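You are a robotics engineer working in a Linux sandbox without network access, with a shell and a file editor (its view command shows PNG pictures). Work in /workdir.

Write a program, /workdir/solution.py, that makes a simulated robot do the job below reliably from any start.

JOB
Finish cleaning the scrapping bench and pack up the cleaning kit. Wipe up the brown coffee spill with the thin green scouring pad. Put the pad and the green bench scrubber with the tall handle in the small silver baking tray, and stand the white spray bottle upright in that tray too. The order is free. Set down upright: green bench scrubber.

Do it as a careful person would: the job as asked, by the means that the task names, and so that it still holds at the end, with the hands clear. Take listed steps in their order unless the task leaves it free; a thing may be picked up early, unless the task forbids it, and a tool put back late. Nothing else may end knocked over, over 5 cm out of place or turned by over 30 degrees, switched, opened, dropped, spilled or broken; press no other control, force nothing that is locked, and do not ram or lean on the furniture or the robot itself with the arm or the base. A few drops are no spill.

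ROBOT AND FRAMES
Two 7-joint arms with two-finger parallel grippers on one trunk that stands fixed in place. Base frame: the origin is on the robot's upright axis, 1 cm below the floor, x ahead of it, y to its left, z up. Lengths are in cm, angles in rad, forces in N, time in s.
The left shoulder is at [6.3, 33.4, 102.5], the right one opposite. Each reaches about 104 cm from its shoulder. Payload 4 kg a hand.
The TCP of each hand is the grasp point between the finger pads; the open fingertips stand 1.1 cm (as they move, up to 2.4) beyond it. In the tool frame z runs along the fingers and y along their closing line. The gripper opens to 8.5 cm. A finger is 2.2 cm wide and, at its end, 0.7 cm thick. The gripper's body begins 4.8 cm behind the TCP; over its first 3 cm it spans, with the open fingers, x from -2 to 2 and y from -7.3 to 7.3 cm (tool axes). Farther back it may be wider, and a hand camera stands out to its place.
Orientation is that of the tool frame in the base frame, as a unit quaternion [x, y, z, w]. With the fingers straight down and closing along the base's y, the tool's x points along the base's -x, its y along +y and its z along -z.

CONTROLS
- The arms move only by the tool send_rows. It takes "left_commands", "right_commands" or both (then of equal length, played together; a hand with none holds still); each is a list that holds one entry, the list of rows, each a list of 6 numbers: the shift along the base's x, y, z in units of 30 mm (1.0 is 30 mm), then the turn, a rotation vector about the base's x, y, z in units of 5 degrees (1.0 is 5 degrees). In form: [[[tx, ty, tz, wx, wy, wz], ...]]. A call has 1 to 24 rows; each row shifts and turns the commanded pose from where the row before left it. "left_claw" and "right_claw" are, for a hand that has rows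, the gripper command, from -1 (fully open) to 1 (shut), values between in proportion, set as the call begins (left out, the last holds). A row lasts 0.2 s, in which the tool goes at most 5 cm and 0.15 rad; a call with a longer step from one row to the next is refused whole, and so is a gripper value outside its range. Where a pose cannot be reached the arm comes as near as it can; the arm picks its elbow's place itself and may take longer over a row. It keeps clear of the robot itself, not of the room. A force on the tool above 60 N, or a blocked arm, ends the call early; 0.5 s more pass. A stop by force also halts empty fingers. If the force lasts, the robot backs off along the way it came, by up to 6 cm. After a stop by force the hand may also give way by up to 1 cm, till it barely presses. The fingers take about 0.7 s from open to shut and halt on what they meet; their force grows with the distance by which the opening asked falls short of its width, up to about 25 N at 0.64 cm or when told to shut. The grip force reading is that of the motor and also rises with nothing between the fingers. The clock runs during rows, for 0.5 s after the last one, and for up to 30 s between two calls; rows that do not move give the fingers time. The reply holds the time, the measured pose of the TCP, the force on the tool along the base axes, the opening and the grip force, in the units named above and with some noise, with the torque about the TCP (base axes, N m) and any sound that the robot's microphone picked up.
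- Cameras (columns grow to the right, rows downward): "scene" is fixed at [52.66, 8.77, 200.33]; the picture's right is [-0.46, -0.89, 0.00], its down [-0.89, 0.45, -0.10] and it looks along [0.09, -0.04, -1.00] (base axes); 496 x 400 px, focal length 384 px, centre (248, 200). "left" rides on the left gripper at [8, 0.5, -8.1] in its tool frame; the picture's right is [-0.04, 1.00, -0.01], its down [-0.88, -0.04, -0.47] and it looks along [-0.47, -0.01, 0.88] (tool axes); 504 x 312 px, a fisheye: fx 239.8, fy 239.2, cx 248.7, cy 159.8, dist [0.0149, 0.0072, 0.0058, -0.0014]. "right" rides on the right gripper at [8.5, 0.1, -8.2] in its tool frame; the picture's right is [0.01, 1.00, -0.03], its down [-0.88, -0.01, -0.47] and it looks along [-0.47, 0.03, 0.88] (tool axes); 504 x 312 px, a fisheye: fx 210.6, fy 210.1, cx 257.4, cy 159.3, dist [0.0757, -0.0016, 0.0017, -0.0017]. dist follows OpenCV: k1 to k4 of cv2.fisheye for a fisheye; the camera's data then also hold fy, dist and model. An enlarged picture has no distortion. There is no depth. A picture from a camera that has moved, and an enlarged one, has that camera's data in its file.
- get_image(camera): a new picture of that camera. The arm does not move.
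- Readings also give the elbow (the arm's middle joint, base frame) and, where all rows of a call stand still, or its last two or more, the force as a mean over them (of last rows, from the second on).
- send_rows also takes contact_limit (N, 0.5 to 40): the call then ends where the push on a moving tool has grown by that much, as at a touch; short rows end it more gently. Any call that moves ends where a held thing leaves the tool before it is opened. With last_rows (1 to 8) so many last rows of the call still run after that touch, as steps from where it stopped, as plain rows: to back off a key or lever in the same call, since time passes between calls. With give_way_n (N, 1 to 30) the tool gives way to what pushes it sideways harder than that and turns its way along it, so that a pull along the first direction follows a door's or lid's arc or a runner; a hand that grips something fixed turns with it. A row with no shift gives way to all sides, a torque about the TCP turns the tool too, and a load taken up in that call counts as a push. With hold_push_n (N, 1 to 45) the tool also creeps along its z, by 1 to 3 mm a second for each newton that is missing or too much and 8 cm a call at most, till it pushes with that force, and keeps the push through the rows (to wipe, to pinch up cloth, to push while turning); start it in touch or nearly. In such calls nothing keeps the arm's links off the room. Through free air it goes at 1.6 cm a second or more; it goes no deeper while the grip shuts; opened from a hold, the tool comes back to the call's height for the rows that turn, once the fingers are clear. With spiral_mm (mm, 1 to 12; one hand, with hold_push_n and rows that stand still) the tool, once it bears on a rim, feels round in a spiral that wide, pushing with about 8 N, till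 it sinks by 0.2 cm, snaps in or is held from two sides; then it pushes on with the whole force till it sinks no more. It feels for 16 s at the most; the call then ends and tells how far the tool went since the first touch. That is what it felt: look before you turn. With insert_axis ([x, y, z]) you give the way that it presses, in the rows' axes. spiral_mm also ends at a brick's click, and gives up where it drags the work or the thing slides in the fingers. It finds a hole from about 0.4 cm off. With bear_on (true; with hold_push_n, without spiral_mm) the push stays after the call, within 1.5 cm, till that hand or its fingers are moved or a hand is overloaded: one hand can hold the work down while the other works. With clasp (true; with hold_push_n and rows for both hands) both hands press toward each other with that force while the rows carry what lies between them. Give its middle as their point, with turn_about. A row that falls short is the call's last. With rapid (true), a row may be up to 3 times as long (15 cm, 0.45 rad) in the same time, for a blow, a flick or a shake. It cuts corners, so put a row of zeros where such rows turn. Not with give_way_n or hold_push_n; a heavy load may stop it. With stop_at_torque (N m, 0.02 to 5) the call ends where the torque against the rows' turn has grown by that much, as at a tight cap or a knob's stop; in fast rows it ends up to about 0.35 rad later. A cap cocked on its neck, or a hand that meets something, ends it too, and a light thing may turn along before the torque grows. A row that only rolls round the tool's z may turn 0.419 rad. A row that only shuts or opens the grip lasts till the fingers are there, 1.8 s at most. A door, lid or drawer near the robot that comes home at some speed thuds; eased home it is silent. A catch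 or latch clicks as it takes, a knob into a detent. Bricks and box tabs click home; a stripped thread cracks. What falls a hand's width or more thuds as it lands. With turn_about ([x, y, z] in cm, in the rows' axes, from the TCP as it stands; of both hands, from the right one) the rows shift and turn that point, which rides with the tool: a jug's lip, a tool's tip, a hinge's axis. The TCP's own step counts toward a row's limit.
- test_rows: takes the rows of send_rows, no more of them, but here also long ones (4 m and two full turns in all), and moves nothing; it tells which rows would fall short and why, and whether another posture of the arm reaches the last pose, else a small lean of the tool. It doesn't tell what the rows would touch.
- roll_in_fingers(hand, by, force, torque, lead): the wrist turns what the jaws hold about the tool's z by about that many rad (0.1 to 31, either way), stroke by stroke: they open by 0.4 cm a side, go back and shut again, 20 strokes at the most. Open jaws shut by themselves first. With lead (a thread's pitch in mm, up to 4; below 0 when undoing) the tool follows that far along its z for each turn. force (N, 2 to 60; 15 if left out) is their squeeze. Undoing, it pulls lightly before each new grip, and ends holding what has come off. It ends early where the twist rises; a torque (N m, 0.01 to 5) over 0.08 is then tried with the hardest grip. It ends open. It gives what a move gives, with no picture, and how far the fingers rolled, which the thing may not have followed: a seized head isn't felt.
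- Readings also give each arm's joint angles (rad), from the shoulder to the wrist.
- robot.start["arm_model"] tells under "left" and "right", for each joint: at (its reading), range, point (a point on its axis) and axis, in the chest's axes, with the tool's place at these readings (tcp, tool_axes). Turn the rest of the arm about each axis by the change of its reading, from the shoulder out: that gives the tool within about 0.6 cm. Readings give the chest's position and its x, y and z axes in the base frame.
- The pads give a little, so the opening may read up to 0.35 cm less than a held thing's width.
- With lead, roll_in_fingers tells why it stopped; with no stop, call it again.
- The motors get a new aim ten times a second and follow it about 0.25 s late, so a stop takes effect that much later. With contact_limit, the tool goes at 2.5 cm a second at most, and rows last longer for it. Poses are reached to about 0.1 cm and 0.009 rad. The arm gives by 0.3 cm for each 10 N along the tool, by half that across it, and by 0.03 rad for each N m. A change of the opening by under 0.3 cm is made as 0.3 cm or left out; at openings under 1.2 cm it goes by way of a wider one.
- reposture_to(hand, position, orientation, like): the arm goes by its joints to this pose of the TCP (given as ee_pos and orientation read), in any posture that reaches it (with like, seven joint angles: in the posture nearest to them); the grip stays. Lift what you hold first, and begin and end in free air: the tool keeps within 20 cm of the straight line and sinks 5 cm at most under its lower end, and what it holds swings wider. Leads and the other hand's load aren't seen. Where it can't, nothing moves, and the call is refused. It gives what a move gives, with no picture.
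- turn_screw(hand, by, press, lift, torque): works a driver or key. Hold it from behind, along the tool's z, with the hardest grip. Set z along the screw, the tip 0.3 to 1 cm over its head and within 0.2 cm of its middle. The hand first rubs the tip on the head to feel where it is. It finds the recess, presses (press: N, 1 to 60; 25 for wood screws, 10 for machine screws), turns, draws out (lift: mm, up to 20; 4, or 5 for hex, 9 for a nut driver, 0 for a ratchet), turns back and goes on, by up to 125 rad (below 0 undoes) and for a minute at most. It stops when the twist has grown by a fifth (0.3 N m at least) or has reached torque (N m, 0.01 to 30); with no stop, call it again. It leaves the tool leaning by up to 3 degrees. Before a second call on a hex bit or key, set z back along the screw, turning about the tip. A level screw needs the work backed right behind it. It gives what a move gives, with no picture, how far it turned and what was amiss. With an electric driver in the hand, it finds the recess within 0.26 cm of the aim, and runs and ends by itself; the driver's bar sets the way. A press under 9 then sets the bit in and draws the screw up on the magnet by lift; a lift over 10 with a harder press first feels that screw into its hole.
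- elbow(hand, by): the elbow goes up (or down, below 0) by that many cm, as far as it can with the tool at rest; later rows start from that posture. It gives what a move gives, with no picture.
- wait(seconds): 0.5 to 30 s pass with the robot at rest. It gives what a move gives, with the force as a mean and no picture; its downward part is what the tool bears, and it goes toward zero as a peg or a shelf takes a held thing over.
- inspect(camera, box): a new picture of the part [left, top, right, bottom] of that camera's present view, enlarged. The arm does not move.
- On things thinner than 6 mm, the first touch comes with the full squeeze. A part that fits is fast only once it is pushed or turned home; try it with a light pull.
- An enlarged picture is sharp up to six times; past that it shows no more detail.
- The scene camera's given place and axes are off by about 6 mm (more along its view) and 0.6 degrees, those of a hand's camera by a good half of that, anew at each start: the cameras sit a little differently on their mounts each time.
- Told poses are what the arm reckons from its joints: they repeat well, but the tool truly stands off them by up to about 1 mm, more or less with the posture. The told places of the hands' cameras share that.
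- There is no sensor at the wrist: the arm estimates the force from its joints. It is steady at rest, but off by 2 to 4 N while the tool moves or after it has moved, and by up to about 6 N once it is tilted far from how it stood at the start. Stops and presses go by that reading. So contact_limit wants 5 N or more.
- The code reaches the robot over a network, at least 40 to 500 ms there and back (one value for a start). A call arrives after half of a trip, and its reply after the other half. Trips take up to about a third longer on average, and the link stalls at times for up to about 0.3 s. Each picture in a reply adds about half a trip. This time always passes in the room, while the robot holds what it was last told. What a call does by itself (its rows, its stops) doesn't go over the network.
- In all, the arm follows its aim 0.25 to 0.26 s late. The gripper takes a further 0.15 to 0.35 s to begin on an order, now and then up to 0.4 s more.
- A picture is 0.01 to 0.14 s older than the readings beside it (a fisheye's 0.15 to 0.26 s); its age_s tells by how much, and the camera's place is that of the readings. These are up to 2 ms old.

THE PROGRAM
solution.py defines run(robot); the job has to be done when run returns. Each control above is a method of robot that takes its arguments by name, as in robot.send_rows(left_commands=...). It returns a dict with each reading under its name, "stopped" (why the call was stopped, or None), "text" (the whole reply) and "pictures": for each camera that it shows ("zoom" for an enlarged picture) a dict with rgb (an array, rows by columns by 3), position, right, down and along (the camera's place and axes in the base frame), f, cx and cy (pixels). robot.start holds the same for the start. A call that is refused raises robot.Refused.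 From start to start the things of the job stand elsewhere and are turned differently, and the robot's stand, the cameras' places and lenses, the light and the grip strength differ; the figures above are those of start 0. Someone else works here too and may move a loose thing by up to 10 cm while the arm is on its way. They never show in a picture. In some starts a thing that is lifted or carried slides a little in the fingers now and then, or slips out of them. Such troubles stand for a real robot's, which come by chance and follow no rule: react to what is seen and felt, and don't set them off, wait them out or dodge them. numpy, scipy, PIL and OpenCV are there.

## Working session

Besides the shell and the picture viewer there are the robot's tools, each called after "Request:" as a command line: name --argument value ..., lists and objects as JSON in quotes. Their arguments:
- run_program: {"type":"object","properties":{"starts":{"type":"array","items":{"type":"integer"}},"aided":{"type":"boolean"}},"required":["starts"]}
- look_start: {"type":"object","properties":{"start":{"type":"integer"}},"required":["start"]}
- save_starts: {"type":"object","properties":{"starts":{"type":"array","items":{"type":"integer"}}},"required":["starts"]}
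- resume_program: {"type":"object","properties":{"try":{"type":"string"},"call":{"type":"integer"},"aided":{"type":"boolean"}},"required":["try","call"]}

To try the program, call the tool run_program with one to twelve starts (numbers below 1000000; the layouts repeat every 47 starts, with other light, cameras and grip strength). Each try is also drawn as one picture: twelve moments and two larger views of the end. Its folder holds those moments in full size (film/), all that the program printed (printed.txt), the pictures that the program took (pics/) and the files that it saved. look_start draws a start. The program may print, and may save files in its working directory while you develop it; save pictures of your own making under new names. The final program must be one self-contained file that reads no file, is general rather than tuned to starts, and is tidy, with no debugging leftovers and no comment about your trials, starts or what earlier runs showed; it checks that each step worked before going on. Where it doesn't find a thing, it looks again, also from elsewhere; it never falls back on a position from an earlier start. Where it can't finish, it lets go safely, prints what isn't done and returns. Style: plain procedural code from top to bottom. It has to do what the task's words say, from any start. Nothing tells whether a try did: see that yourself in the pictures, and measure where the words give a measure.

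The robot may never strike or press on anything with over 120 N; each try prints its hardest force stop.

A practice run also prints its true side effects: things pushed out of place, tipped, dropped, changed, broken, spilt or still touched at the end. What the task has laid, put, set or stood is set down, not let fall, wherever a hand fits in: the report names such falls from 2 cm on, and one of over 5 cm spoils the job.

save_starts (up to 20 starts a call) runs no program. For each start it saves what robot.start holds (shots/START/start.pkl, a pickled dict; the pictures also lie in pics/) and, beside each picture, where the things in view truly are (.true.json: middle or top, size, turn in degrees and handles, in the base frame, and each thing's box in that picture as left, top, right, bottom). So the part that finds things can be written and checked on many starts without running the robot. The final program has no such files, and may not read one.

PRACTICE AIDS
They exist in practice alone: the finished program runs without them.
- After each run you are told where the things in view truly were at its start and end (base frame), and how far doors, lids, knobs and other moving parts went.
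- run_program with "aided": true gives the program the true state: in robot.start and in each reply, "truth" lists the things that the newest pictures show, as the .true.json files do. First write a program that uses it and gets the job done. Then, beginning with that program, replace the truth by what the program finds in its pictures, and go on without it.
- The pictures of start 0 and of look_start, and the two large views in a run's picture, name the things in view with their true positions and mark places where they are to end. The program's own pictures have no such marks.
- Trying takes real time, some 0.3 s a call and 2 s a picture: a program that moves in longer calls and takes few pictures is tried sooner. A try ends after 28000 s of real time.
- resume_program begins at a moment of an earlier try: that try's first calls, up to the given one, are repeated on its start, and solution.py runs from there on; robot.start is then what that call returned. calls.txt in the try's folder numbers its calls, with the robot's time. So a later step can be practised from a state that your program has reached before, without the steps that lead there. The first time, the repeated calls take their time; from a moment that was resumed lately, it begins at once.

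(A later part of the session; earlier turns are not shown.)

```bash
cd /workdir/dev/src && cat 62_carry.py
```

```text
# ---------------------------------------------------------------- planning to carry the scrubber and the bottle

def grips_for(name, fallen=False):
    """Tool poses in a thing's frame from which to hold it, and their costs; a fallen thing is held from more sides.

    The hold is near the fingertips, since the fingers curl round what lies deeper between them.
    """
    if name == "bottle":
        holds = [(angle, *hold[2:]) for hold in (FALLEN_NECK_HOLDS if fallen else NECK_HOLDS)
                 for angle in np.arange(-180, 180, 7.5) if hold[0] <= abs(angle) <= hold[1]]
        azimuth, height, pitch, costs = np.array(holds).T
        grips = backed(frame(height[:, None] * UP, aim(azimuth, pitch)), 0.95)
    else:
        azimuth, pitch = combinations(np.arange(0, 360, 10), np.arange(-45, 61, 15) if fallen else (8, 20, 35, 50))
        fingers = aim(azimuth, pitch)[:, :, 2]
        closing = np.cross(fingers, HANDLE_AXIS)
        across = length(closing)
        closing /= across[:, None]
        points = HANDLE_TOP - np.interp(across, (0.65, 0.85), (4.0, 6.5))[:, None] * HANDLE_AXIS
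        grips = backed(frame(points, np.stack([np.cross(closing, fingers), closing, fingers], -1)), 1.15)
        grips, costs = grips[across > 0.65], (((pitch - 20) / 30) ** 2 + 8 * (1 - across))[across > 0.65]
    if fallen:
        return np.concatenate([grips, grips @ frame(rotation=turn("z", 180))]), np.append(costs, costs + 10)
    return grips, costs


def within_strength(arm, name, joints):
    """The tool poses, nearer to the shoulder if need be, at which the arm can lift what it has gripped."""
    tools = chain(arm, joints)[2]
    lacking = np.maximum(1.0 - spare_torque(arm, joints, WEIGHTS[name]), 0)
    return shifted(tools, 2.4 * lacking[..., None] * heading(bearing(arm["shoulder"] - tools[..., :3, 3])))


def arrival_costs(world, hand, name, tools, costs):
    """The costs, with those added of holding a thing at these tool poses and of drawing the open hand back."""
    joints, there = stance(world, hand, tools, CLEAR_WIDTH, [name])
    costs = costs + there + unease(spare_torque(world["arms"][hand], joints, WEIGHTS[name]), 2.5)
    chosen, totals = cheapest(costs, 150), np.full(len(tools), 2 * BLOCKED)
    totals[chosen] = costs[chosen] + stance(world, hand, backed(tools[chosen], RETREAT), CLEAR_WIDTH, [name])[1]
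    return totals


def carrying_costs(world, hand, name, joints, ways, grips):
    """The joint angles and the cost at each tool pose of each way, with a thing held in that way's grip."""
    trail, costs = along(world, hand, joints, ways, 3.0, [name])
    carried = ways @ np.linalg.inv(grips)[:, None]
    costs += crowding(world, hand, placed(carried, world["models"][name]["skin"]), 0, [name, "bench", "tray", "pad"])
    return trail, costs + np.clip(4 - offsets_from(world["poses"]["bench"], spot_of(carried))[..., 0], 0, 10)


def plan_way(world, hand, name, joints, grips, costs, places):
    """Of the holds that these joint angles have on a thing, the best one, with its low way to the best place."""
    arm, (poses, place_costs) = world["arms"][hand], places
    hold, place = combinations(np.arange(len(grips)), np.arange(len(poses)))
    starts, ends = chain(arm, joints)[2][hold], poses[place] @ grips[hold]
    costs = costs[hold] + place_costs[place] + np.sqrt(apart(starts, ends))
    chosen = cheapest(arrival_costs(world, hand, name, ends, costs), 16)
    if not len(chosen):
        return None
    chosen, detour = combinations(chosen, np.arange(len(DETOURS)))
    hold, place, starts, ends, costs = (values[chosen] for values in (hold, place, starts, ends, costs))
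    upright = on_bench(world, spot_of(starts @ np.linalg.inv(grips[hold])), CARRYING_HEIGHT) @ grips[hold]
    lifted = shifted(upright, (starts - upright)[:, :3, 3] * (1, 1, 0))
    over = shifted(ends, (lifted - ends)[:, :3, 3] * UP)
    aside = DETOURS[detour, :1] * heading(DETOURS[detour, 1])
    stops = shifted(between(lifted, over, 5)[:, [0, 3, 4]], aside[:, None] * [[1], [1], [0]])
    stops = np.concatenate([lifted[:, None], stops], 1)
    ways = np.concatenate([lifted[:, None], between(stops[:, :-1], stops[:, 1:], 7).reshape(len(stops), -1, 4, 4)], 1)
    trail, way_costs = carrying_costs(world, hand, name, joints[hold], ways, grips[hold])
    way_costs += unease(spare_torque(arm, trail, WEIGHTS[name]) + 0.5, 1.5)
    leaving = np.concatenate([ends[:, None], between(ends, backed(ends, RETREAT), 3)], 1)
    costs += way_costs[:, 1:].max(1) + 2 * way_costs[:, 1:].mean(1) + DETOURS[detour, 0] / 6
    costs += along(world, hand, trail[:, -1], leaving, CLEAR_WIDTH, [name])[1].max(1)
    best = costs.argmin()
    plan = {"cost": costs[best], "hold": hold[best], "place": poses[place[best]], "stops": stops[best]}
    return plan if plan["cost"] < BLOCKED else None


def best_plan(plans):
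    return min(filter(None, plans), key=lambda plan: plan["cost"], default=None)


def approaches(world, hand, name, grips, liking):
    """For each hold on a thing: the joint angles in front of it and at it, and the cost of closing in."""
    tools, width = world["poses"][name] @ grips, CLEAR_WIDTH
    joints, costs = stance(world, hand, backed(tools, STAND_OFF), width)
    trail, entering = along(world, hand, joints, between(backed(tools, STAND_OFF), tools, 4), width, [name])
    costs += liking + entering.max(1) + 3 * np.sqrt(np.abs(joints - joints_now(world, hand)).max(1))
    return joints, trail[:, -1], costs


def plan_carry(world, name, places):
    """The hand, hold and way that bring a thing to one of the places best, or None."""
    (grips, liking), plans = grips_for(name), []
    tools = world["poses"][name] @ grips
    for hand in HANDS:
        joints, gripping, costs = approaches(world, hand, name, grips, liking)
        drawn = within_strength(world["arms"][hand], name, gripping)
        trail, drawing = along(world, hand, gripping, between(tools, drawn, 2), 3.0, [name])
        distance = length((drawn - tools)[:, :3, 3])
        drawing = drawing.max(1) + foot_crowding(world, name, spot_of(drawn @ np.linalg.inv(grips)), 3.0)
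        costs += distance + (distance > 0.5) * drawing
        chosen = cheapest(costs, 50)
        if len(chosen) and len(places[0]):
            plan = plan_way(world, hand, name, trail[chosen, -1], grips[chosen], costs[chosen], places)
            best = plan and chosen[plan["hold"]]
            plans.append(plan and {**plan, "name": name, "hand": hand, "joints": joints[best], "grip": grips[best]})
    return best_plan(plans)


def supposing(world, name, pose):
    return {**world, "poses": {**world["poses"], name: pose}}


def stopovers(world, name, goals):
    """Free poses on the bench from which a hand can take a thing on to one of the goals, and their costs."""
    (poses, costs), (grips, liking) = bench_places(world, name), grips_for(name)
    onward = np.full(len(poses), BLOCKED)
    for hand in HANDS:
        arriving = arrival_costs(world, hand, name, (goals[0][:, None] @ grips).reshape(-1, 4, 4),
                                 (goals[1][:, None] + liking).ravel()).reshape(-1, len(grips)).min(0, initial=BLOCKED)
        for grip in cheapest(arriving, 8):
            onward = np.minimum(onward, arrival_costs(world, hand, name, poses @ grips[grip], arriving[grip]))
    return poses, costs + onward


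def plan_packing(world, name, goals):
    """The best way to carry a thing to one of the goals, if need be with a stop for taking a new hold; or None."""
    plan = plan_carry(world, name, goals)
    if plan:
        return {**plan, "places": tray_places, "goal": plan["place"]}
    poses, costs = stopovers(world, name, goals)
    for _ in range(3):
        plan = plan_carry(world, name, (poses, costs))
        if plan is None:
            break
        onward = plan_carry(supposing(world, name, plan["place"]), name, goals)
        if onward:
            return {**plan, "cost": plan["cost"] + onward["cost"], "places": bench_places, "goal": onward["place"]}
        costs = costs + BLOCKED * (apart(poses, plan["place"]) < 12)
    return None


def plan_both(world):
    """The best first carry when both tall things are still to be packed, counting what it leaves for the second."""
    plans = []
    for first, second in (TALL, TALL[::-1]):
        poses, costs = tray_places(world, first)
        for _ in range(4):
            plan = plan_packing(world, first, (poses, costs))
            if plan is None or plans and plan["cost"] + 25 > best_plan(plans)["cost"]:
                break
            costs = costs + BLOCKED * (length((poses - plan["goal"])[:, :3, 3]) < 4)
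            later = supposing(world, first, plan["goal"])
            rest = plan_packing(later, second, tray_places(later, second))
            plans.append({**plan, "cost": plan["cost"] + (rest["cost"] if rest else BLOCKED)})
    return best_plan(plans)


def low_path(world, name, goal, count):
    """Poses that lead a thing to a goal while its lowest point stays down."""
    pose, skin = world["poses"][name], world["models"][name]["skin"]
    poses, floor = between(pose, goal, count), placed(pose, skin)[:, 2].min() + 0.6
    return shifted(poses, (floor - placed(poses, skin)[..., 2].min(-1))[..., None] * UP)


def raising_goals(world, name, shoulder):
    """Poses to which a fallen thing can be brought, upright or else only nearer to a shoulder, and their costs."""
    pose, skin = world["poses"][name], world["models"][name]["skin"]
    swing, drawn = combinations(np.arange(-150, 151, 30), (0, 6, 12, 20, 28))
    shift = drawn[:, None] * heading(bearing(shoulder - pose[:3, 3]))
    neck = frame(placed(pose, [15 * UP])[0])
    upright = on_bench(world, spot_of(pose) + shift + swing[:, None] * UP)
    lying = neck @ frame(shift, turn("z", swing[:, None] / 3)) @ np.linalg.inv(neck) @ pose
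    goals = np.concatenate([upright, lying[drawn > 0]])
    costs = np.append(np.abs(swing) / 20 + drawn / 2, (150 + np.abs(swing) / 10 - 2 * drawn)[drawn > 0])
    swept = placed(low_path(world, name, goals, 8), skin)
    brushing = unease(box_gaps(world, "tray", swept).min((0, 3)) - 1.0, 2.0)
    brushing = worsening(brushing).max(1) + brushing[:, -1]
    depth = offsets_from(world["poses"]["bench"], swept[:, -1].mean(1))[:, 0]
    return goals, costs + (np.append(drawn, drawn[drawn > 0]) > 0) * (brushing + unease(depth - 8, 8))


def plan_raising(world, name):
    """The hand, hold and goal with which a fallen thing is best stood up again or drawn nearer, or None."""
    (grips, liking), plans = grips_for(name, fallen=True), []
    grazing = supposing(world, "bench", shifted(world["poses"]["bench"], -1.1 * UP))
    for hand, arm in world["arms"].items():
        joints, gripping, costs = approaches(grazing, hand, name, grips, liking)
        goals, goal_costs = raising_goals(world, name, arm["shoulder"])
        hold, goal = combinations(cheapest(costs, 12), cheapest(goal_costs, len(goals)))
        if len(hold):
            ways = low_path(world, name, goals[goal], 10) @ grips[hold, None]
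            trail, way_costs = carrying_costs(grazing, hand, name, gripping[hold], ways, grips[hold])
            lifting = unease(spare_torque(arm, trail[:, -1], WEIGHTS[name]), 2.5) * (goals[goal, 2, 2] > 0.99)
            costs = costs[hold] + goal_costs[goal] + worsening(way_costs).max(1) + way_costs[:, 3:].max(1) + lifting
            plans += [{"cost": costs[best], "name": name, "hand": hand, "joints": joints[hold[best]],
                       "grip": grips[hold[best]], "place": goals[goal[best]]} for best in cheapest(costs, 1)]
    return best_plan(plans)


# ---------------------------------------------------------------- carrying the scrubber and the bottle

def holding(world):
    load = world["load"]
    return bool(load) and opening(world, load["hand"]) > HELD_WIDTHS[load["name"]][0]


def shut_on(robot, world, hand, name, pose):
    """Shut the jaws on a thing at this pose; tells whether they hold it."""
    least, most = HELD_WIDTHS[name]
    if least < set_jaws(robot, world, hand, 0.0) < most:
        world["load"] = {"hand": hand, "name": name, "grip": np.linalg.inv(pose) @ tool_now(world, hand)}
    return bool(world["load"])


def touch_down(robot, world, hand, tool, force):
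    """Lower the hand to about this pose, till it bears on something; gives how far above the pose that is."""
    move(robot, world, hand, shifted(tool, 1.3 * UP), step=0.7)
    for _ in range(2):
        move(robot, world, hand, shifted(tool, -1.0 * UP), step=0.25, contact_limit=force)
        above = (tool_now(world, hand) - tool)[2, 3]
        if above < 0.5:
            break
    return above


def let_go(robot, world, hand):
    """Draw the hand back from a thing that stands, the jaws only just open: wide jaws can hook the trigger."""
    load, world["load"] = world["load"], {}
    if load:
        world["poses"][load["name"]] = tool_now(world, hand) @ np.linalg.inv(load["grip"])
    set_jaws(robot, world, hand, min(opening(world, hand) + 1.6, OPEN))
    move(robot, world, hand, backed(tool_now(world, hand), RETREAT), step=1.2)


def favouring(world, plan):
    """The places that a plan chose from, as they are now, with a liking for the one it chose."""
    poses, costs = plan["places"](world, plan["name"])
    return poses, costs + np.minimum(3 * apart(poses, plan["place"]), 50)


def take_hold(robot, world, plan):
    """Close in on a thing in steps, with a look after each since it may have been moved, and grip it."""
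    name, hand = plan["name"], plan["hand"]
    lift_fingers(robot, world)
    set_jaws(robot, world, hand, CLEAR_WIDTH)
    reach_out(robot, world, hand, plan["joints"])
    stand_off = tool_now(world, hand)
    require(look(robot, world, name, FEET), f"the {name} is out of sight")
    require(apart(backed(world["poses"][name] @ plan["grip"], STAND_OFF), stand_off) < 2.5, f"the {name} has moved")
    for distance in (5.0, 0.0):
        if not (move(robot, world, hand, backed(world["poses"][name] @ plan["grip"], distance), step=1.5)
                and look(robot, world, name, cameras=("scene", hand))
                and apart(backed(world["poses"][name] @ plan["grip"], distance), tool_now(world, hand)) < 1.2):
            move(robot, world, hand, stand_off)
            raise RuntimeError(f"the {name} is not where it was")
    if not shut_on(robot, world, hand, name, world["poses"][name]):
        let_go(robot, world, hand)
        raise RuntimeError(f"the jaws missed the {name}")


def lift(robot, world):
    """Lift the held thing; where it is too heavy at arm's length, it is first drawn nearer."""
    hand, name = world["load"]["hand"], world["load"]["name"]
    arm, height = world["arms"][hand], tool_now(world, hand)[2, 3]
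    for _ in range(3):
        drawn = within_strength(arm, name, joints_now(world, hand))
        if apart(drawn, tool_now(world, hand)) > 0.7:
            move(robot, world, hand, shifted(tool_now(world, hand), UP), step=0.5)
            move(robot, world, hand, shifted(drawn, (tool_now(world, hand) - drawn)[2, 3] * UP), step=0.5)
        move(robot, world, hand, shifted(drawn, (height + CARRYING_HEIGHT - drawn[2, 3]) * UP), step=0.7)
        if tool_now(world, hand)[2, 3] > height + CARRYING_HEIGHT - 1.0:
            return
        arm["torque"] -= 1.0 + max(spare_torque(arm, joints_now(world, hand), WEIGHTS[name]), 0)
    raise RuntimeError(f"the {hand} arm does not lift the {name}")


def set_down(robot, world, plan):
    """Carry the held thing to its place, seeing every so often that it hangs right, and stand it there."""
    load, hand, name = world["load"], world["load"]["hand"], world["load"]["name"]
    for count in range(14):
        require(holding(world), f"the {name} slipped out of the fingers")
        require(look(robot, world, name, FEET), f"the {name} is out of sight")
        way = plan_way(world, hand, name, joints_now(world, hand)[None], load["grip"][None], np.zeros(1),
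                       favouring(world, plan))
        require(way, f"there is no way to carry the {name}")
        stops, over = way["stops"], way["stops"][-1]
        if apart(over, tool_now(world, hand)) > 1.5 + count / 6:
            path = np.concatenate([steps(tool_now(world, hand), stops[0], 0.7), *map(steps, stops[:-1], stops[1:])])
            follow(robot, world, hand, np.array_split(path, len(path) // ROWS_BETWEEN_LOOKS + 1)[0])
            continue
        move(robot, world, hand, over, step=0.7)
        if touch_down(robot, world, hand, way["place"] @ load["grip"], 5) < 0.7:
            let_go(robot, world, hand)
            require(look(robot, world, name, cameras=("scene", hand)), f"the {name} did not stay standing")
            return
        move(robot, world, hand, over, step=0.7)
    raise RuntimeError(f"the {name} does not come down on its place")


def carry(robot, world, plan):
    take_hold(robot, world, plan)
    lift(robot, world)
    set_down(robot, world, plan)


def set_aside(robot, world, name):
    plan = plan_carry(world, name, bench_places(world, name))
    require(plan, f"no hand can take the {name}")
    carry(robot, world, {**plan, "places": bench_places})


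def stand_up(robot, world, names):
    """Stand one of these fallen things up on the bench, or draw it nearer for that."""
    plan = best_plan([plan_raising(world, name) for name in names])
    require(plan, f"no hand can raise the {names[0]}")
    take_hold(robot, world, plan)
    name, hand, grip = plan["name"], plan["hand"], world["load"]["grip"]
    follow(robot, world, hand, low_path(world, name, plan["place"], 48) @ grip)
    if lean(plan["place"]) < LEVEL:
        set_down(robot, world, {**plan, "places": bench_places})
    else:
        move(robot, world, hand, shifted(tool_now(world, hand), -0.4 * UP))
        let_go(robot, world, hand)


def pack_tall(robot, world, names):
    """Bring one of these things on toward the tray; if the other tall one bars that, it is taken out again."""
    plan = plan_both(world) if len(names) == 2 else plan_packing(world, names[0], tray_places(world, names[0]))
    if plan:
        carry(robot, world, plan)
    else:
        set_aside(robot, world, RANDOM.choice([name for name in TALL if [name] != names]))
```

```bash
cd /workdir/dev/src && cat 90_run.py 58_look.py 60_places.py
```

```text
# ---------------------------------------------------------------- the job

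def first_world(start):
    """What is known before anything has been looked for."""
    scene = start["pictures"]["scene"]
    camera, axis = np.array(scene["position"]), np.array(scene["along"])
    middle = camera + axis * (USUAL_BENCH_HEIGHT - camera[2]) / axis[2]
    return {"readings": start, "arms": {hand: read_arm(start, hand) for hand in HANDS},
            "lookouts": {hand: np.array(start[hand + "_joint angles"]) for hand in HANDS},
            "working": "right", "pressing": None, "load": {}, "models": build_models(),
            "greys": {}, "setup": np.append(np.zeros(18), USUAL_BENCH_HEIGHT), "doubt": np.diag(SETUP_SPREAD ** 2),
            "scene camera": camera, "middle": middle + 8 * (UP + heading(bearing(middle))),
            "poses": {"robot": frame()}, "spill": None}


def note_stretch(world):
    """Note the stretch of the bench's edge along which its top is known to be in use for this job."""
    bench = world["poses"]["bench"]
    if "marks" not in world:
        world["marks"] = np.array([spot_of(world["poses"][name]) for name in FEET]
                                  + [world["spill"].mean(0) + side * bench[:3, 1] for side in (-22, 22)])
    sideways = offsets_from(bench, world["marks"])[:, 1]
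    world["stretch"] = sideways.min(), sideways.max()


def free_hands(robot, world):
    """After a trouble, put down what a hand still holds."""
    load = world["load"]
    if not load:
        return
    hand = load["hand"]
    load["troubles"] = load.get("troubles", 0) + 1
    if holding(world) and load["troubles"] < 3:
        if load["name"] == "pad":
            lay_pad(robot, world)
        else:
            places = tray_places if load["troubles"] == 1 and packed(world, "pad") else bench_places
            set_down(robot, world, {"name": load["name"], "places": places, "place": world["poses"][load["name"]]})
        return
    if holding(world):
        move(robot, world, hand, shifted(tool_now(world, hand), -30 * UP), step=0.5, contact_limit=7)
    let_go(robot, world, hand)
    views = take_views(robot, world)
    if not locate(world, load["name"], views):
        locate_fallen(world, load["name"], views)


def left_to_do(world):
    undone = ["spill"] if len(world["spill"]) else []
    return undone + [name for name in ("pad", *TALL) if not packed(world, name)]


def next_step(robot, world, undone):
    fallen = [name for name in TALL if lean(world["poses"][name]) > FALLEN]
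    if fallen:
        stand_up(robot, world, fallen)
    elif "spill" in undone:
        wipe_spill(robot, world)
    elif "pad" in undone or not all(len(tray_places(world, name)[0]) for name in undone):
        pack_pad(robot, world)
    else:
        pack_tall(robot, world, undone)


def run(robot):
    world = first_world(robot.start)
    undone, failed_surveys = ["spill", "pad", *TALL], 0
    for attempt in range(ROUNDS):
        try:
            free_hands(robot, world)
            stand_back(robot, world, None if "bench" in world["poses"] else LOOKOUT_SIDE)
            missing = survey(robot, world)
            failed_surveys = failed_surveys + 1 if missing else 0
            require(not missing, "not found: " + ", ".join(missing))
            note_stretch(world)
            undone = left_to_do(world)
            if not undone or attempt >= ROUNDS - 4:
                break
            next_step(robot, world, undone)
        except (RuntimeError, robot.Refused) as trouble:
            print("Trouble:", trouble)
            if failed_surveys > 1:
                break
    for name in undone:
        print("Not done:", "the spill is not wiped up" if name == "spill" else f"the {name} is not packed in the tray")
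    if not undone:
        print("Done: the spill is wiped up and the kit stands in the tray.")

# ---------------------------------------------------------------- looking

def best_of(fits):
    return max(fits, key=lambda fitted: fitted["evidence"])


def fit_standing(world, name, pose, views):
    return fit(world, name, on_bench(world, spot_of(pose)), views, TRAY_FLOOR * over_tray(world, pose))


def locate(world, name, views):
    """Find a thing in the views and note its pose; tells whether it was found."""
    if name == "tray":
        return locate_tray(world, views)
    if world["load"].get("name") == name:
        return locate_load(world, views)
    known = world["poses"].get(name)
    if known is not None and lean(known) > FALLEN and locate_freely(world, name, views, [known], 0.4):
        return True
    found, least = best_of([fit_standing(world, name, pose, views) for pose in likely_poses(world, name, views)]), 0.4
    if known is not None:
        unmoved = fit_standing(world, name, known, views)
        if unmoved["evidence"] + 12 > found["evidence"]:
            found, least = unmoved, 0.33
    leaning = fit(world, name, found["pose"], views, None)
    if (lean(leaning["pose"]) > LEVEL and leaning["match"] > found["match"] + 0.05
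            and leaning["evidence"] > found["evidence"] + 15):
        return locate_freely(world, name, views, [leaning["pose"]], 0.4)
    if found["match"] > 0.48:
        world["setup"], world["doubt"] = found["setup"], found["doubt"] + np.diag(SETUP_DRIFT ** 2)
    if found["match"] > least:
        world["poses"][name] = found["pose"]
    return found["match"] > least


def locate_freely(world, name, views, guesses, least):
    """Find a thing near one of the guessed poses, however it leans; tells whether it matches well enough."""
    found = best_of([fit(world, name, pose, views, None) for pose in guesses])
    found = best_of([found, fit(world, name, found["pose"], views, None)])
    if found["match"] > least:
        world["poses"][name] = found["pose"]
    return found["match"] > least


def locate_fallen(world, name, views):
    guesses = np.concatenate([likely_poses(world, name, views, tipping)[:3] for tipping in TIPPINGS])
    return locate_freely(world, name, views, guesses, 0.42)


def locate_load(world, views):
    """See how the held thing sits in the fingers; tells whether that shows."""
    load, name = world["load"], world["load"]["name"]
    tool, held = tool_now(world, load["hand"]), np.linalg.inv(load["grip"])
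    world["poses"][name] = tool @ held
    found = locate_freely(world, name, views, [tool @ held], 0.5)
    if not found and name in TALL:
        sunk, swung = combinations((0, 2.5, 5), (-36, -18, 0, 18, 36))
        guesses = shifted(tool @ frame(rotation=turn("y", swung[:, None])) @ held, -sunk[:, None] * UP)
        found = locate_freely(world, name, views, guesses, 0.33)
    load["grip"] = np.linalg.inv(world["poses"][name]) @ tool
    return found


def look(robot, world, needed, also=(), cameras=CAMERAS):
    """Find the needed thing anew, and the others as far as they show; tells whether the needed one was found."""
    views = take_views(robot, world, cameras)
    found = locate(world, needed, views)
    for name in also:
        if name != needed:
            locate(world, name, views)
    return found


def survey(robot, world):
    """With the arms out of the way, find everything anew; from other lookouts where something is missing."""
    for side in (None, 40, 0, 110):
        stand_back(robot, world, side)
        views = take_views(robot, world)
        missing = [name for name in PARTS if not locate(world, name, views)]
        missing = [name for name in missing if not (name in world["poses"] and locate_fallen(world, name, views))]
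        if len(missing) < len(PARTS):
            locate_bench(world, views)
            missing += [] if locate(world, "tray", views) else ["tray"]
            if world["spill"] is None:
                world["spill"] = find_spill(world, views)
            else:
                brown, shown = brownness(world, views, world["spill"])
                world["spill"] = world["spill"][(brown > 0.12) | ~shown]
            missing += ["spill"] if world["spill"] is None else []
        if not missing:
            break
    if side is not None:
        stand_back(robot, world, LOOKOUT_SIDE)
    return missing


# ---------------------------------------------------------------- where things can stand

def extent(name, spots, direction):
    """How far a foot reaches from its middle along a bearing."""
    return (np.abs(heading(spots[..., 2] - direction)[..., :2]) * FEET[name]).sum(-1)


def foot_gap(name, spots, other, other_spots):
    directions = [owner[..., 2] + by for owner in (spots, other_spots) for by in (0, 90)]
    return np.max([np.abs(((spots - other_spots) * heading(direction)).sum(-1)) - extent(name, spots, direction)
                   - extent(other, other_spots, direction) for direction in directions], axis=0)


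def offsets_from(pose, spots):
    """How far the spots lie along the x and the y of a level pose."""
    return (spots[..., :2] - pose[:2, 3]) @ pose[:2, :2]


def wall_gaps(world, name, spots):
    """The gaps between a foot in the tray and the tray's nearer end and side."""
    tray = world["poses"]["tray"]
    extents = np.stack([extent(name, spots, spot_of(tray)[2] + by) for by in (0, 90)], -1)
    return TRAY_ROOM - np.abs(offsets_from(tray, spots)) - extents


def over_tray(world, pose):
    tray = world["poses"].get("tray")
    return tray is not None and bool(np.all(np.abs(offsets_from(tray, spot_of(pose))) < TRAY_ROOM))


def packed(world, name):
    """Whether a thing stands level on the tray's floor."""
    pose = world["poses"][name]
    return lean(pose) < 3.5 and wall_gaps(world, name, spot_of(pose)).min() > -0.8


def packing_cost(world, name, spots):
    """How tight these spots in the tray are, with the best places for the things that are still to come."""
    def tightness(thing, at):
        cost = unease(wall_gaps(world, thing, at), 2.5).sum(-1)
        return cost + sum(unease(foot_gap(thing, at, other, spot_of(world["poses"][other])), 2.5) for other in there)

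    there = [other for other in PARTS if other != name and over_tray(world, world["poses"][other])]
    coming = [other for other in PARTS if other != name and other not in there]
    choices = combinations(*[np.arange(18)] * len(coming))
    layout = {name: spots[:, None], **{other: along_walls(world, other, [1.2])[choice, 0]
                                       for other, choice in zip(coming, choices)}}
    cost = sum(tightness(thing, at) for thing, at in layout.items())
    cost = cost + sum(unease(foot_gap(one, layout[one], other, layout[other]), 2.5)
                      for one in layout for other in layout if one < other)
    return 2 * cost.min(1)


def along_walls(world, name, margins):
    """Spots in the tray's corners, by its walls and in its middle, lengthwise and crosswise, at each margin."""
    tray = world["poses"]["tray"]
    end, side, crosswise, end_margin, side_margin = combinations((-1, 0, 1), (-1, 0, 1), (0, 1), margins, margins)
    x = end * (TRAY_ROOM[0] - np.take(FEET[name], crosswise) - end_margin)
    y = side * (TRAY_ROOM[1] - np.take(FEET[name], 1 - crosswise) - side_margin)
    return spot_of(tray @ frame(np.column_stack([x, y, 0 * x]), turn("z", 90 * crosswise[:, None]))).reshape(18, -1, 3)


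def tray_places(world, name):
    """Poses for a thing in the tray, each either way round, and their costs."""
    spots = along_walls(world, name, [0.5, 0.8, 1.2] if name == "pad" else [0.5, 0.8, 1.1, 1.4, 1.8, 2.4])
    costs = packing_cost(world, name, spots.reshape(-1, 3)).reshape(spots.shape[:2])
    chosen = cheapest(costs.min(1), 12)
    spots = spots[chosen, costs.argmin(1)[chosen]]
    return on_bench(world, np.vstack([spots, spots + 180 * UP]), TRAY_FLOOR), np.tile(costs.min(1)[chosen], 2)


def on_edge_grid(world, depths, yaws, step):
    """Poses at these depths behind the bench's edge, all along the stretch of it where the work is."""
    depth, sideways, yaw = combinations(depths, np.arange(*world["stretch"], step), yaws)
    poses = world["poses"]["bench"] @ frame(np.column_stack([depth, sideways, 0 * yaw]), turn("z", yaw[:, None]))
    return on_bench(world, spot_of(poses))


def foot_crowding(world, name, spots, wanted):
    return sum(unease(foot_gap(name, spots, other, spot_of(world["poses"][other])) - wanted / 6, wanted)
               for other in FEET if other != name)


def bench_places(world, name):
    """Free poses on the bench, off the pad's way and handy for both arms, and their costs."""
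    poses = on_edge_grid(world, np.arange(12, 50, 6), np.arange(0, 360, 30), 6)
    spots = spot_of(poses)
    costs = foot_crowding(world, name, spots, 12.0)
    if not packed(world, "pad"):
        pad, bench = spot_of(world["poses"]["pad"]), world["poses"]["bench"]
        via = world["spill"].mean(0) if len(world["spill"]) else pad
        way = dense([pad, via, via - offsets_from(bench, via)[0] * bench[:3, 0]], 3.0)
        costs += unease(length((spots[:, None] - way)[..., :2]).min(1) - 15, 15)
    costs += sum(((length(poses[:, :3, 3] - arm["shoulder"]) - 70) / 12) ** 2 for arm in world["arms"].values())
    chosen = cheapest(costs, 72)
    return poses[chosen], costs[chosen]
```

```bash
cd /workdir/dev/src && cat 20_arms.py 25_calls.py 30_room.py 40_travel.py
```

```text
# ---------------------------------------------------------------- arm kinematics

def read_arm(start, hand):
    """The joints of one arm, in the base frame."""
    model = start["arm_model"][hand]
    chest = frame(start["chest position"], Rotation.from_matrix(np.transpose(start["chest axes"])).as_matrix())
    axes = np.array(model["axis"]) @ chest[:3, :3].T
    arm = {"at": np.array(model["at"]), "range": np.array(model["range"]), "torque": SHOULDER_TORQUE,
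           "points": placed(chest, model["point"]), "axes": axes / length(axes)[:, None],
           "tool": chest @ frame(model["tcp"], Rotation.from_matrix(np.transpose(model["tool_axes"])).as_matrix())}
    points, axes, tool = chain(arm, np.zeros(7))
    arm.update(shoulder=points[1], signs=np.sign(axes.sum(1)), straight=tool[:3, :3],
               bones=np.diff([points[1, 2], points[3, 2], points[5, 2], tool[2, 3]]))
    return arm


def chain(arm, joints):
    """Joint places, joint axes and tool pose for each set of joint angles."""
    rotation = np.broadcast_to(np.eye(3), joints.shape[:-1] + (3, 3))
    shift = np.zeros(joints.shape[:-1] + (3,))
    points, axes = [], []
    for index, (point, axis) in enumerate(zip(arm["points"], arm["axes"])):
        points.append(rotation @ point + shift)
        axes.append(rotation @ axis)
        angle = (joints[..., index] - arm["at"][index])[..., None, None]
        cross = np.cross(np.eye(3), axis)
        rotation = rotation @ (np.eye(3) + np.sin(angle) * cross + (1 - np.cos(angle)) * (cross @ cross))
        shift = points[-1] - rotation @ point
    return np.stack(points, -2), np.stack(axes, -2), frame(shift, rotation) @ arm["tool"]


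def settle(arm, joints, goal, rounds):
    """The least joint motion toward the goal poses, and the miss that remains."""
    for count in range(rounds + 1):
        points, axes, tool = chain(arm, joints)
        twist = np.cross(tool[..., :3, :3], goal[..., :3, :3], axis=-2).sum(-1) / 2
        error = np.concatenate([(goal[..., :3, 3] - tool[..., :3, 3]) / 100, twist], -1)
        if count == rounds:
            return joints, 100 * length(error)
        effect = np.concatenate([np.cross(axes, tool[..., None, :3, 3] - points) / 100, axes], -1)
        square = np.swapaxes(effect, -1, -2) @ effect + 2e-5 * np.eye(6)
        step = (effect @ np.linalg.solve(square, error[..., None]))[..., 0]
        joints = joints + step / np.maximum(1.0, np.abs(step).max(-1, keepdims=True) / 0.5)


def slack(arm, joints, miss):
    """How far the joints are from their ends; below zero where the pose is out of reach."""
    room = np.minimum(joints - arm["range"][:, 0], arm["range"][:, 1] - joints)
    room[..., 3] = np.minimum(room[..., 3], joints[..., 3] - LEAST_ELBOW_BEND)
    room[..., ::2] -= ROLL_JOINT_RESERVE
    return np.where(miss < 0.3, room.min(-1), -1.0)


def spare_torque(arm, joints, weight):
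    """How many N m the shoulder's motor has left with this weight in the hand."""
    points, axes, tool = chain(arm, joints)
    levers = np.stack([points[..., 3, :], points[..., 5, :], tool[..., :3, 3]], -1) - arm["shoulder"][:, None]
    moment = np.cross(levers @ (ARM_WEIGHTS + (0, 0, weight)), UP) / 100
    return arm["torque"] - np.abs((moment * axes[..., 1, :]).sum(-1))


def posture(arm, goals, swivel=0.0):
    """Joint angles and slack for a stack of poses, the elbow swivelled from its highest place."""
    upper, fore, hand = arm["bones"]
    reach = goals[:, :3, 3] - hand * goals[:, :3, 2] - arm["shoulder"]
    span = length(reach)
    bend = np.arccos(np.clip((span ** 2 - upper ** 2 - fore ** 2) / (2 * upper * fore), -0.95, 0.99))
    tilt = np.arccos(reach[:, 2] / span) - np.arctan2(fore * np.sin(bend), upper + fore * np.cos(bend))
    shoulder = (Rotation.from_rotvec(reach * (np.radians(swivel) / span)[:, None])
                * Rotation.from_euler("ZY", np.column_stack([np.radians(bearing(reach)), tilt])))
    forearm = (shoulder * Rotation.from_rotvec(bend[:, None] * [0, 1, 0])).as_matrix()
    wrist = np.swapaxes(forearm, 1, 2) @ goals[:, :3, :3] @ arm["straight"].T
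    triples = []
    for m in (shoulder.as_matrix(), wrist):
        one, other = (np.column_stack([np.arctan2(sign * m[:, 1, 2], sign * m[:, 0, 2]),
                                       sign * np.arccos(np.clip(m[:, 2, 2], -1, 1)),
                                       np.arctan2(sign * m[:, 2, 1], -sign * m[:, 2, 0])]) for sign in (1, -1))
        triples.append(np.where((length(one) < length(other))[:, None], one, other))
    joints, miss = settle(arm, np.column_stack([triples[0], bend, triples[1]]) * arm["signs"], goals, 5)
    return joints, slack(arm, joints, miss)


def track(arm, joints, paths):
    """The joint angles that rows along each path lead to, and their slack."""
    trail, slacks = [], []
    for index in range(paths.shape[1]):
        joints, miss = settle(arm, joints, paths[:, index], 3)
        trail.append(joints)
        slacks.append(slack(arm, joints, miss))
    return np.stack(trail, 1), np.stack(slacks, 1)


# ---------------------------------------------------------------- readings and straight moves

def tool_now(world, hand):
    readings = world["readings"]
    return frame(readings[hand + "_ee_pos"], Rotation.from_quat(readings[hand + "_orientation"]).as_matrix())


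def joints_now(world, hand):
    return np.array(world["readings"][hand + "_joint angles"])


def opening(world, hand):
    return float(np.clip(world["readings"][hand + "_width"], 0.0, OPEN))


def require(condition, trouble):
    if not condition:
        raise RuntimeError(trouble)


def follow(robot, world, hand, path, width=None, **options):
    """Send one row for each pose of the path; tells whether all of them ran."""
    poses = np.concatenate([[tool_now(world, hand)], path])
    rows = np.hstack([np.diff(poses[:, :3, 3], axis=0) / 3, np.degrees(turn_between(poses[:-1], poses[1:])) / 5])
    if width is not None:
        options[hand + "_claw"] = float(1 - 2 * width / OPEN)
    for first in range(0, len(rows), 24):
        world["readings"] = robot.send_rows(**{hand + "_commands": [rows[first:first + 24].tolist()]}, **options)
        if world["readings"]["stopped"]:
            return False
    return True


def steps(first, second, step=2.0):
    """The poses of the rows that lead straight from one pose to another, so many cm a row."""
    rows = max(length(second[:3, 3] - first[:3, 3]) / step, length(turn_between(first, second)) / 0.08, 1)
    return between(first, second, int(np.ceil(rows)))


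def move(robot, world, hand, goal, step=2.0, **options):
    """Go straight to a pose; tells whether nothing stopped the hand."""
    return follow(robot, world, hand, steps(tool_now(world, hand), goal, step), **options)


def set_jaws(robot, world, hand, width):
    if abs(opening(world, hand) - width) > 0.25:
        follow(robot, world, hand, [tool_now(world, hand)], width)
    return opening(world, hand)


# ---------------------------------------------------------------- keeping clear

def fingertip(width):
    """How far the fingertips stand beyond the TCP at an opening."""
    return np.sqrt(5.7 ** 2 - (width / 2 - 0.47) ** 2) - 3.25


def balls(arm, joints, width):
    """Centres and radii of the balls that wrap an arm and its hand."""
    points, _, tool = chain(arm, joints)
    shoulder, elbow, wrist = (points[..., None, index, :] for index in (1, 3, 5))
    tip = fingertip(width)
    finger = np.array([(0, width / 2 + 0.7, tip - 1.0, 1.25), (0, width / 2 + 0.7, tip - 2.8, 1.3),
                       (0, width / 2 + 1.7, tip - 4.4, 1.8), (0, 4.7 + width / 15, -6.0 - width / 6, 1.9)])
    hand = np.vstack([HAND_BALLS, finger, finger * (1, -1, 1, 1)])
    centres = [shoulder + UPPER_ARM_BALLS[:, :1] * (elbow - shoulder), elbow + FOREARM_BALLS[:, :1] * (wrist - elbow),
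               placed(tool, hand[:, :3])]
    return np.concatenate(centres, -2), np.concatenate([UPPER_ARM_BALLS[:, 1], FOREARM_BALLS[:, 1], hand[:, 3]])


def balls_now(world, hand):
    return balls(world["arms"][hand], joints_now(world, hand), opening(world, hand))


def unease(gap, wanted):
    """A cost that grows as a gap falls short of the wanted one and is prohibitive at a touch."""
    return 10 * np.maximum(1 - gap / wanted, 0) ** 3 + np.where(gap < 0.25, BLOCKED * (1.25 - gap), 0)


def box_gaps(world, name, points):
    """For each of the boxes of a thing or a piece of furniture, how far outside of it the points are."""
    inverse = np.linalg.inv(world["poses"][name]).astype(np.float32)
    local = inverse[:3, :3] @ points.reshape(-1, 3).T.astype(np.float32) + inverse[:3, 3:]
    gaps = []
    for low, high in np.array(BOXES[name], np.float32)[..., None]:
        outside = np.maximum(low - local, local - high)
        gaps.append(np.sqrt((np.maximum(outside, 0) ** 2).sum(0)) + np.minimum(outside.max(0), 0))
    return np.reshape(gaps, (len(gaps), *points.shape[:-1]))


def crowding(world, hand, centres, radii, spared=(), wanted=5.0):
    """The cost of how near each set of balls comes to the room, the things and the other arm at its lookout."""
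    other, centres, radii = OTHER[hand], np.float32(centres), np.float32(radii)
    others, other_radii = map(np.float32, balls(world["arms"][other], world["lookouts"][other], OPEN))
    flat = centres.reshape(-1, 3).T
    squares = (others ** 2).sum(1)[:, None] - 2 * others @ flat + (flat ** 2).sum(0)
    distance = (np.sqrt(np.abs(squares)) - other_radii[:, None]).min(0).reshape(centres.shape[:-1])
    cost = unease((distance - radii).min(-1) - 3.0, wanted).astype(float)
    for name in sorted(set(world["poses"]) - set(spared)):
        cost += unease((box_gaps(world, name, centres) - radii).min(-1), wanted).sum(0)
    return cost


def strain(least_slack):
    return 10 * np.maximum(1 - least_slack / 0.4, 0) ** 2 + BLOCKED * (least_slack < 0.03)


def stance(world, hand, tools, width, spared=()):
    """The best joint angles for each tool pose, and their cost."""
    arm = world["arms"][hand]
    joints, costs = np.zeros((len(tools), 7)), np.full(len(tools), 2 * BLOCKED)
    todo = length(backed(tools, arm["bones"][2])[:, :3, 3] - arm["shoulder"]) < arm["bones"][:2].sum()
    for swivel in (0, 35, -35):
        todo &= costs > 3
        if todo.any():
            tried, room = posture(arm, tools[todo], swivel)
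            cost = strain(room) + crowding(world, hand, *balls(arm, tried, width), spared) + abs(swivel) / 35
            joints[todo] = np.where((cost < costs[todo])[:, None], tried, joints[todo])
            costs[todo] = np.minimum(cost, costs[todo])
    return joints, costs


def along(world, hand, joints, paths, width, spared=()):
    """The joint angles and the cost at each pose of each path, setting out from the given joint angles."""
    arm = world["arms"][hand]
    trail, room = track(arm, joints, paths)
    return trail, strain(room) + crowding(world, hand, *balls(arm, trail, width), spared)


def cheapest(costs, count):
    """The indices of so many of the lowest costs, without the blocked ones."""
    order = np.argsort(costs)[:count]
    return order[costs[order] < BLOCKED]


def worsening(costs):
    """By how much the costs along each way exceed what they have to be, coming from its two ends."""
    onward, backward = (np.minimum.accumulate(costs[..., ::way], axis=-1)[..., ::way] for way in (1, -1))
    return costs - np.maximum(onward, backward)


def improve(cost_of, guesses, spread, rounds, keep):
    """Random search: the best few guesses are varied less and less. Gives guesses and costs, best first."""
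    costs = cost_of(guesses)
    for scale in np.geomspace(1.0, 0.1, rounds):
        parents = np.resize(np.argsort(costs)[:keep], len(guesses))
        guesses, costs = guesses[parents], costs[parents]
        varied = guesses + scale * np.asarray(spread) * RANDOM.standard_normal(guesses.shape)
        varied_costs = cost_of(varied)
        better = varied_costs < costs
        guesses[better], costs[better] = varied[better], varied_costs[better]
    order = np.argsort(costs)
    return guesses[order], costs[order]


# ---------------------------------------------------------------- travel through free air

def joint_route(world, hand, goal):
    """Joint angles to pass on a clear way to the goal angles."""
    arm, start = world["arms"][hand], joints_now(world, hand)
    carried = [world["load"]["name"]] if world["load"].get("hand") == hand else []

    def costs_along(routes):
        share = np.linspace(0, 1, 36 // (routes.shape[1] - 1))[:, None]
        joints = routes[:, :-1, None] + share * np.diff(routes, axis=1)[:, :, None]
        centres, radii = balls(arm, joints, opening(world, hand))
        for name in carried:
            skin = placed(chain(arm, joints)[2] @ np.linalg.inv(world["load"]["grip"]), world["models"][name]["skin"][:8])
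            centres, radii = np.concatenate([centres, skin], -2), np.append(radii, np.zeros(8))
        costs = crowding(world, hand, centres, radii, carried, wanted=9.0) + strain(slack(arm, joints, 0.0)) / 3
        return costs.reshape(len(routes), -1)

    def through(vias):
        return np.concatenate([np.tile(start, (len(vias), 1, 1)), vias, np.tile(goal, (len(vias), 1, 1))], 1)

    def cost_of(vias):
        routes = through(vias)
        costs, legs = costs_along(routes), length(np.diff(routes, axis=1))
        return 2 * costs.mean(1) + worsening(costs).max(1) + legs.sum(1)

    if worsening(costs_along(np.array([[start, goal]]))).max() < 1.0:
        return [goal]
    straight = np.tile(start + np.array([[1 / 3], [2 / 3]]) * (goal - start), (32, 1, 1))
    for spread in (0.25, 0.5, 0.8):
        vias, _ = improve(cost_of, straight, spread, rounds=22, keep=3)
        if worsening(costs_along(through(vias[:1]))).max() < 16 * spread:
            return [*vias[0], goal]
    raise RuntimeError(f"no clear way for the {hand} arm")


def travel(robot, world, hand, goal):
    """Go by the joints, in legs on which the tool keeps near the straight line."""
    arm, start = world["arms"][hand], joints_now(world, hand)
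    if np.abs(goal - start).max() < 0.2 and apart(chain(arm, goal)[2], tool_now(world, hand)) < 0.6:
        return
    route = joint_route(world, hand, goal)
    while route:
        start = joints_now(world, hand)
        tools = chain(arm, np.linspace(start, route[0], 12))[2]
        way = tools[:, :3, 3]
        if length(way - np.linspace(way[0], way[-1], 12)).max() > 14 or way[:, 2].min() < way[[0, -1], 2].min() - 3:
            route.insert(0, (start + route[0]) / 2)
            continue
        try:
            world["readings"] = robot.reposture_to(
                hand=hand, position=way[-1].tolist(), like=route[0].tolist(),
                orientation=Rotation.from_matrix(tools[-1, :3, :3]).as_quat().tolist())
        except robot.Refused:
            if np.abs(route[0] - start).max() > 0.3:
                route.insert(0, (start + route[0]) / 2)
                continue
            follow(robot, world, hand, tools[1:], contact_limit=15)
        require(not world["readings"]["stopped"], f"the {hand} arm was stopped on its way")
        route.pop(0)


def lookout(world, hand, target, side):
    """Joint angles near the shoulder, swung out so far to the side, from which the hand's camera sees the target."""
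    arm = world["arms"][hand]
    swing, out, height = combinations(np.arange(-60, 131, 10), (22, 29, 36), (22, 28, 34))
    around = bearing(target - arm["shoulder"]) + np.sign(arm["shoulder"][1]) * swing
    wrist = arm["shoulder"] + out[:, None] * heading(around) + height[:, None] * UP
    sight = target - wrist
    rotation = aim(bearing(sight), np.degrees(np.arcsin(-sight[:, 2] / length(sight))) - 10)
    joints, room = posture(arm, frame(wrist + arm["bones"][2] * rotation[:, :, 2], rotation))
    centres, radii = balls(arm, joints, OPEN)
    rays = target + np.column_stack(combinations((-25, -12, 0, 12), np.arange(-36, 37, 12), -8)) - world["scene camera"]
    off_ray = length(np.cross((centres - world["scene camera"])[:, :, None], rays / length(rays)[:, None]))
    shading = (off_ray < radii[:, None]).any(1).mean(1)
    cost = crowding(world, hand, centres, radii, wanted=10.0) + strain(room) + 12 * shading
    return joints[np.argmin(cost + ((swing - side) / 40) ** 2 - (height + out) / 20)]


def lift_fingers(robot, world):
    """Take the fingertips off the pad, if they are on it."""
    hand, world["pressing"] = world["pressing"], None
    if hand:
        move(robot, world, hand, shifted(tool_now(world, hand), HOVER * UP), step=1.0)


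def park(robot, world, hand):
    lift_fingers(robot, world)
    travel(robot, world, hand, world["lookouts"][hand])


def reach_out(robot, world, hand, joints):
    """Bring one arm to work; the other waits at its lookout."""
    park(robot, world, OTHER[hand])
    world["working"] = hand
    travel(robot, world, hand, joints)


def stand_back(robot, world, side=None):
    """Bring both arms to their lookouts: to new ones, if told how far out to the side."""
    for hand in (world["working"], OTHER[world["working"]]):
        if side is not None:
            world["lookouts"][hand] = lookout(world, hand, world["middle"], side)
        park(robot, world, hand)
```

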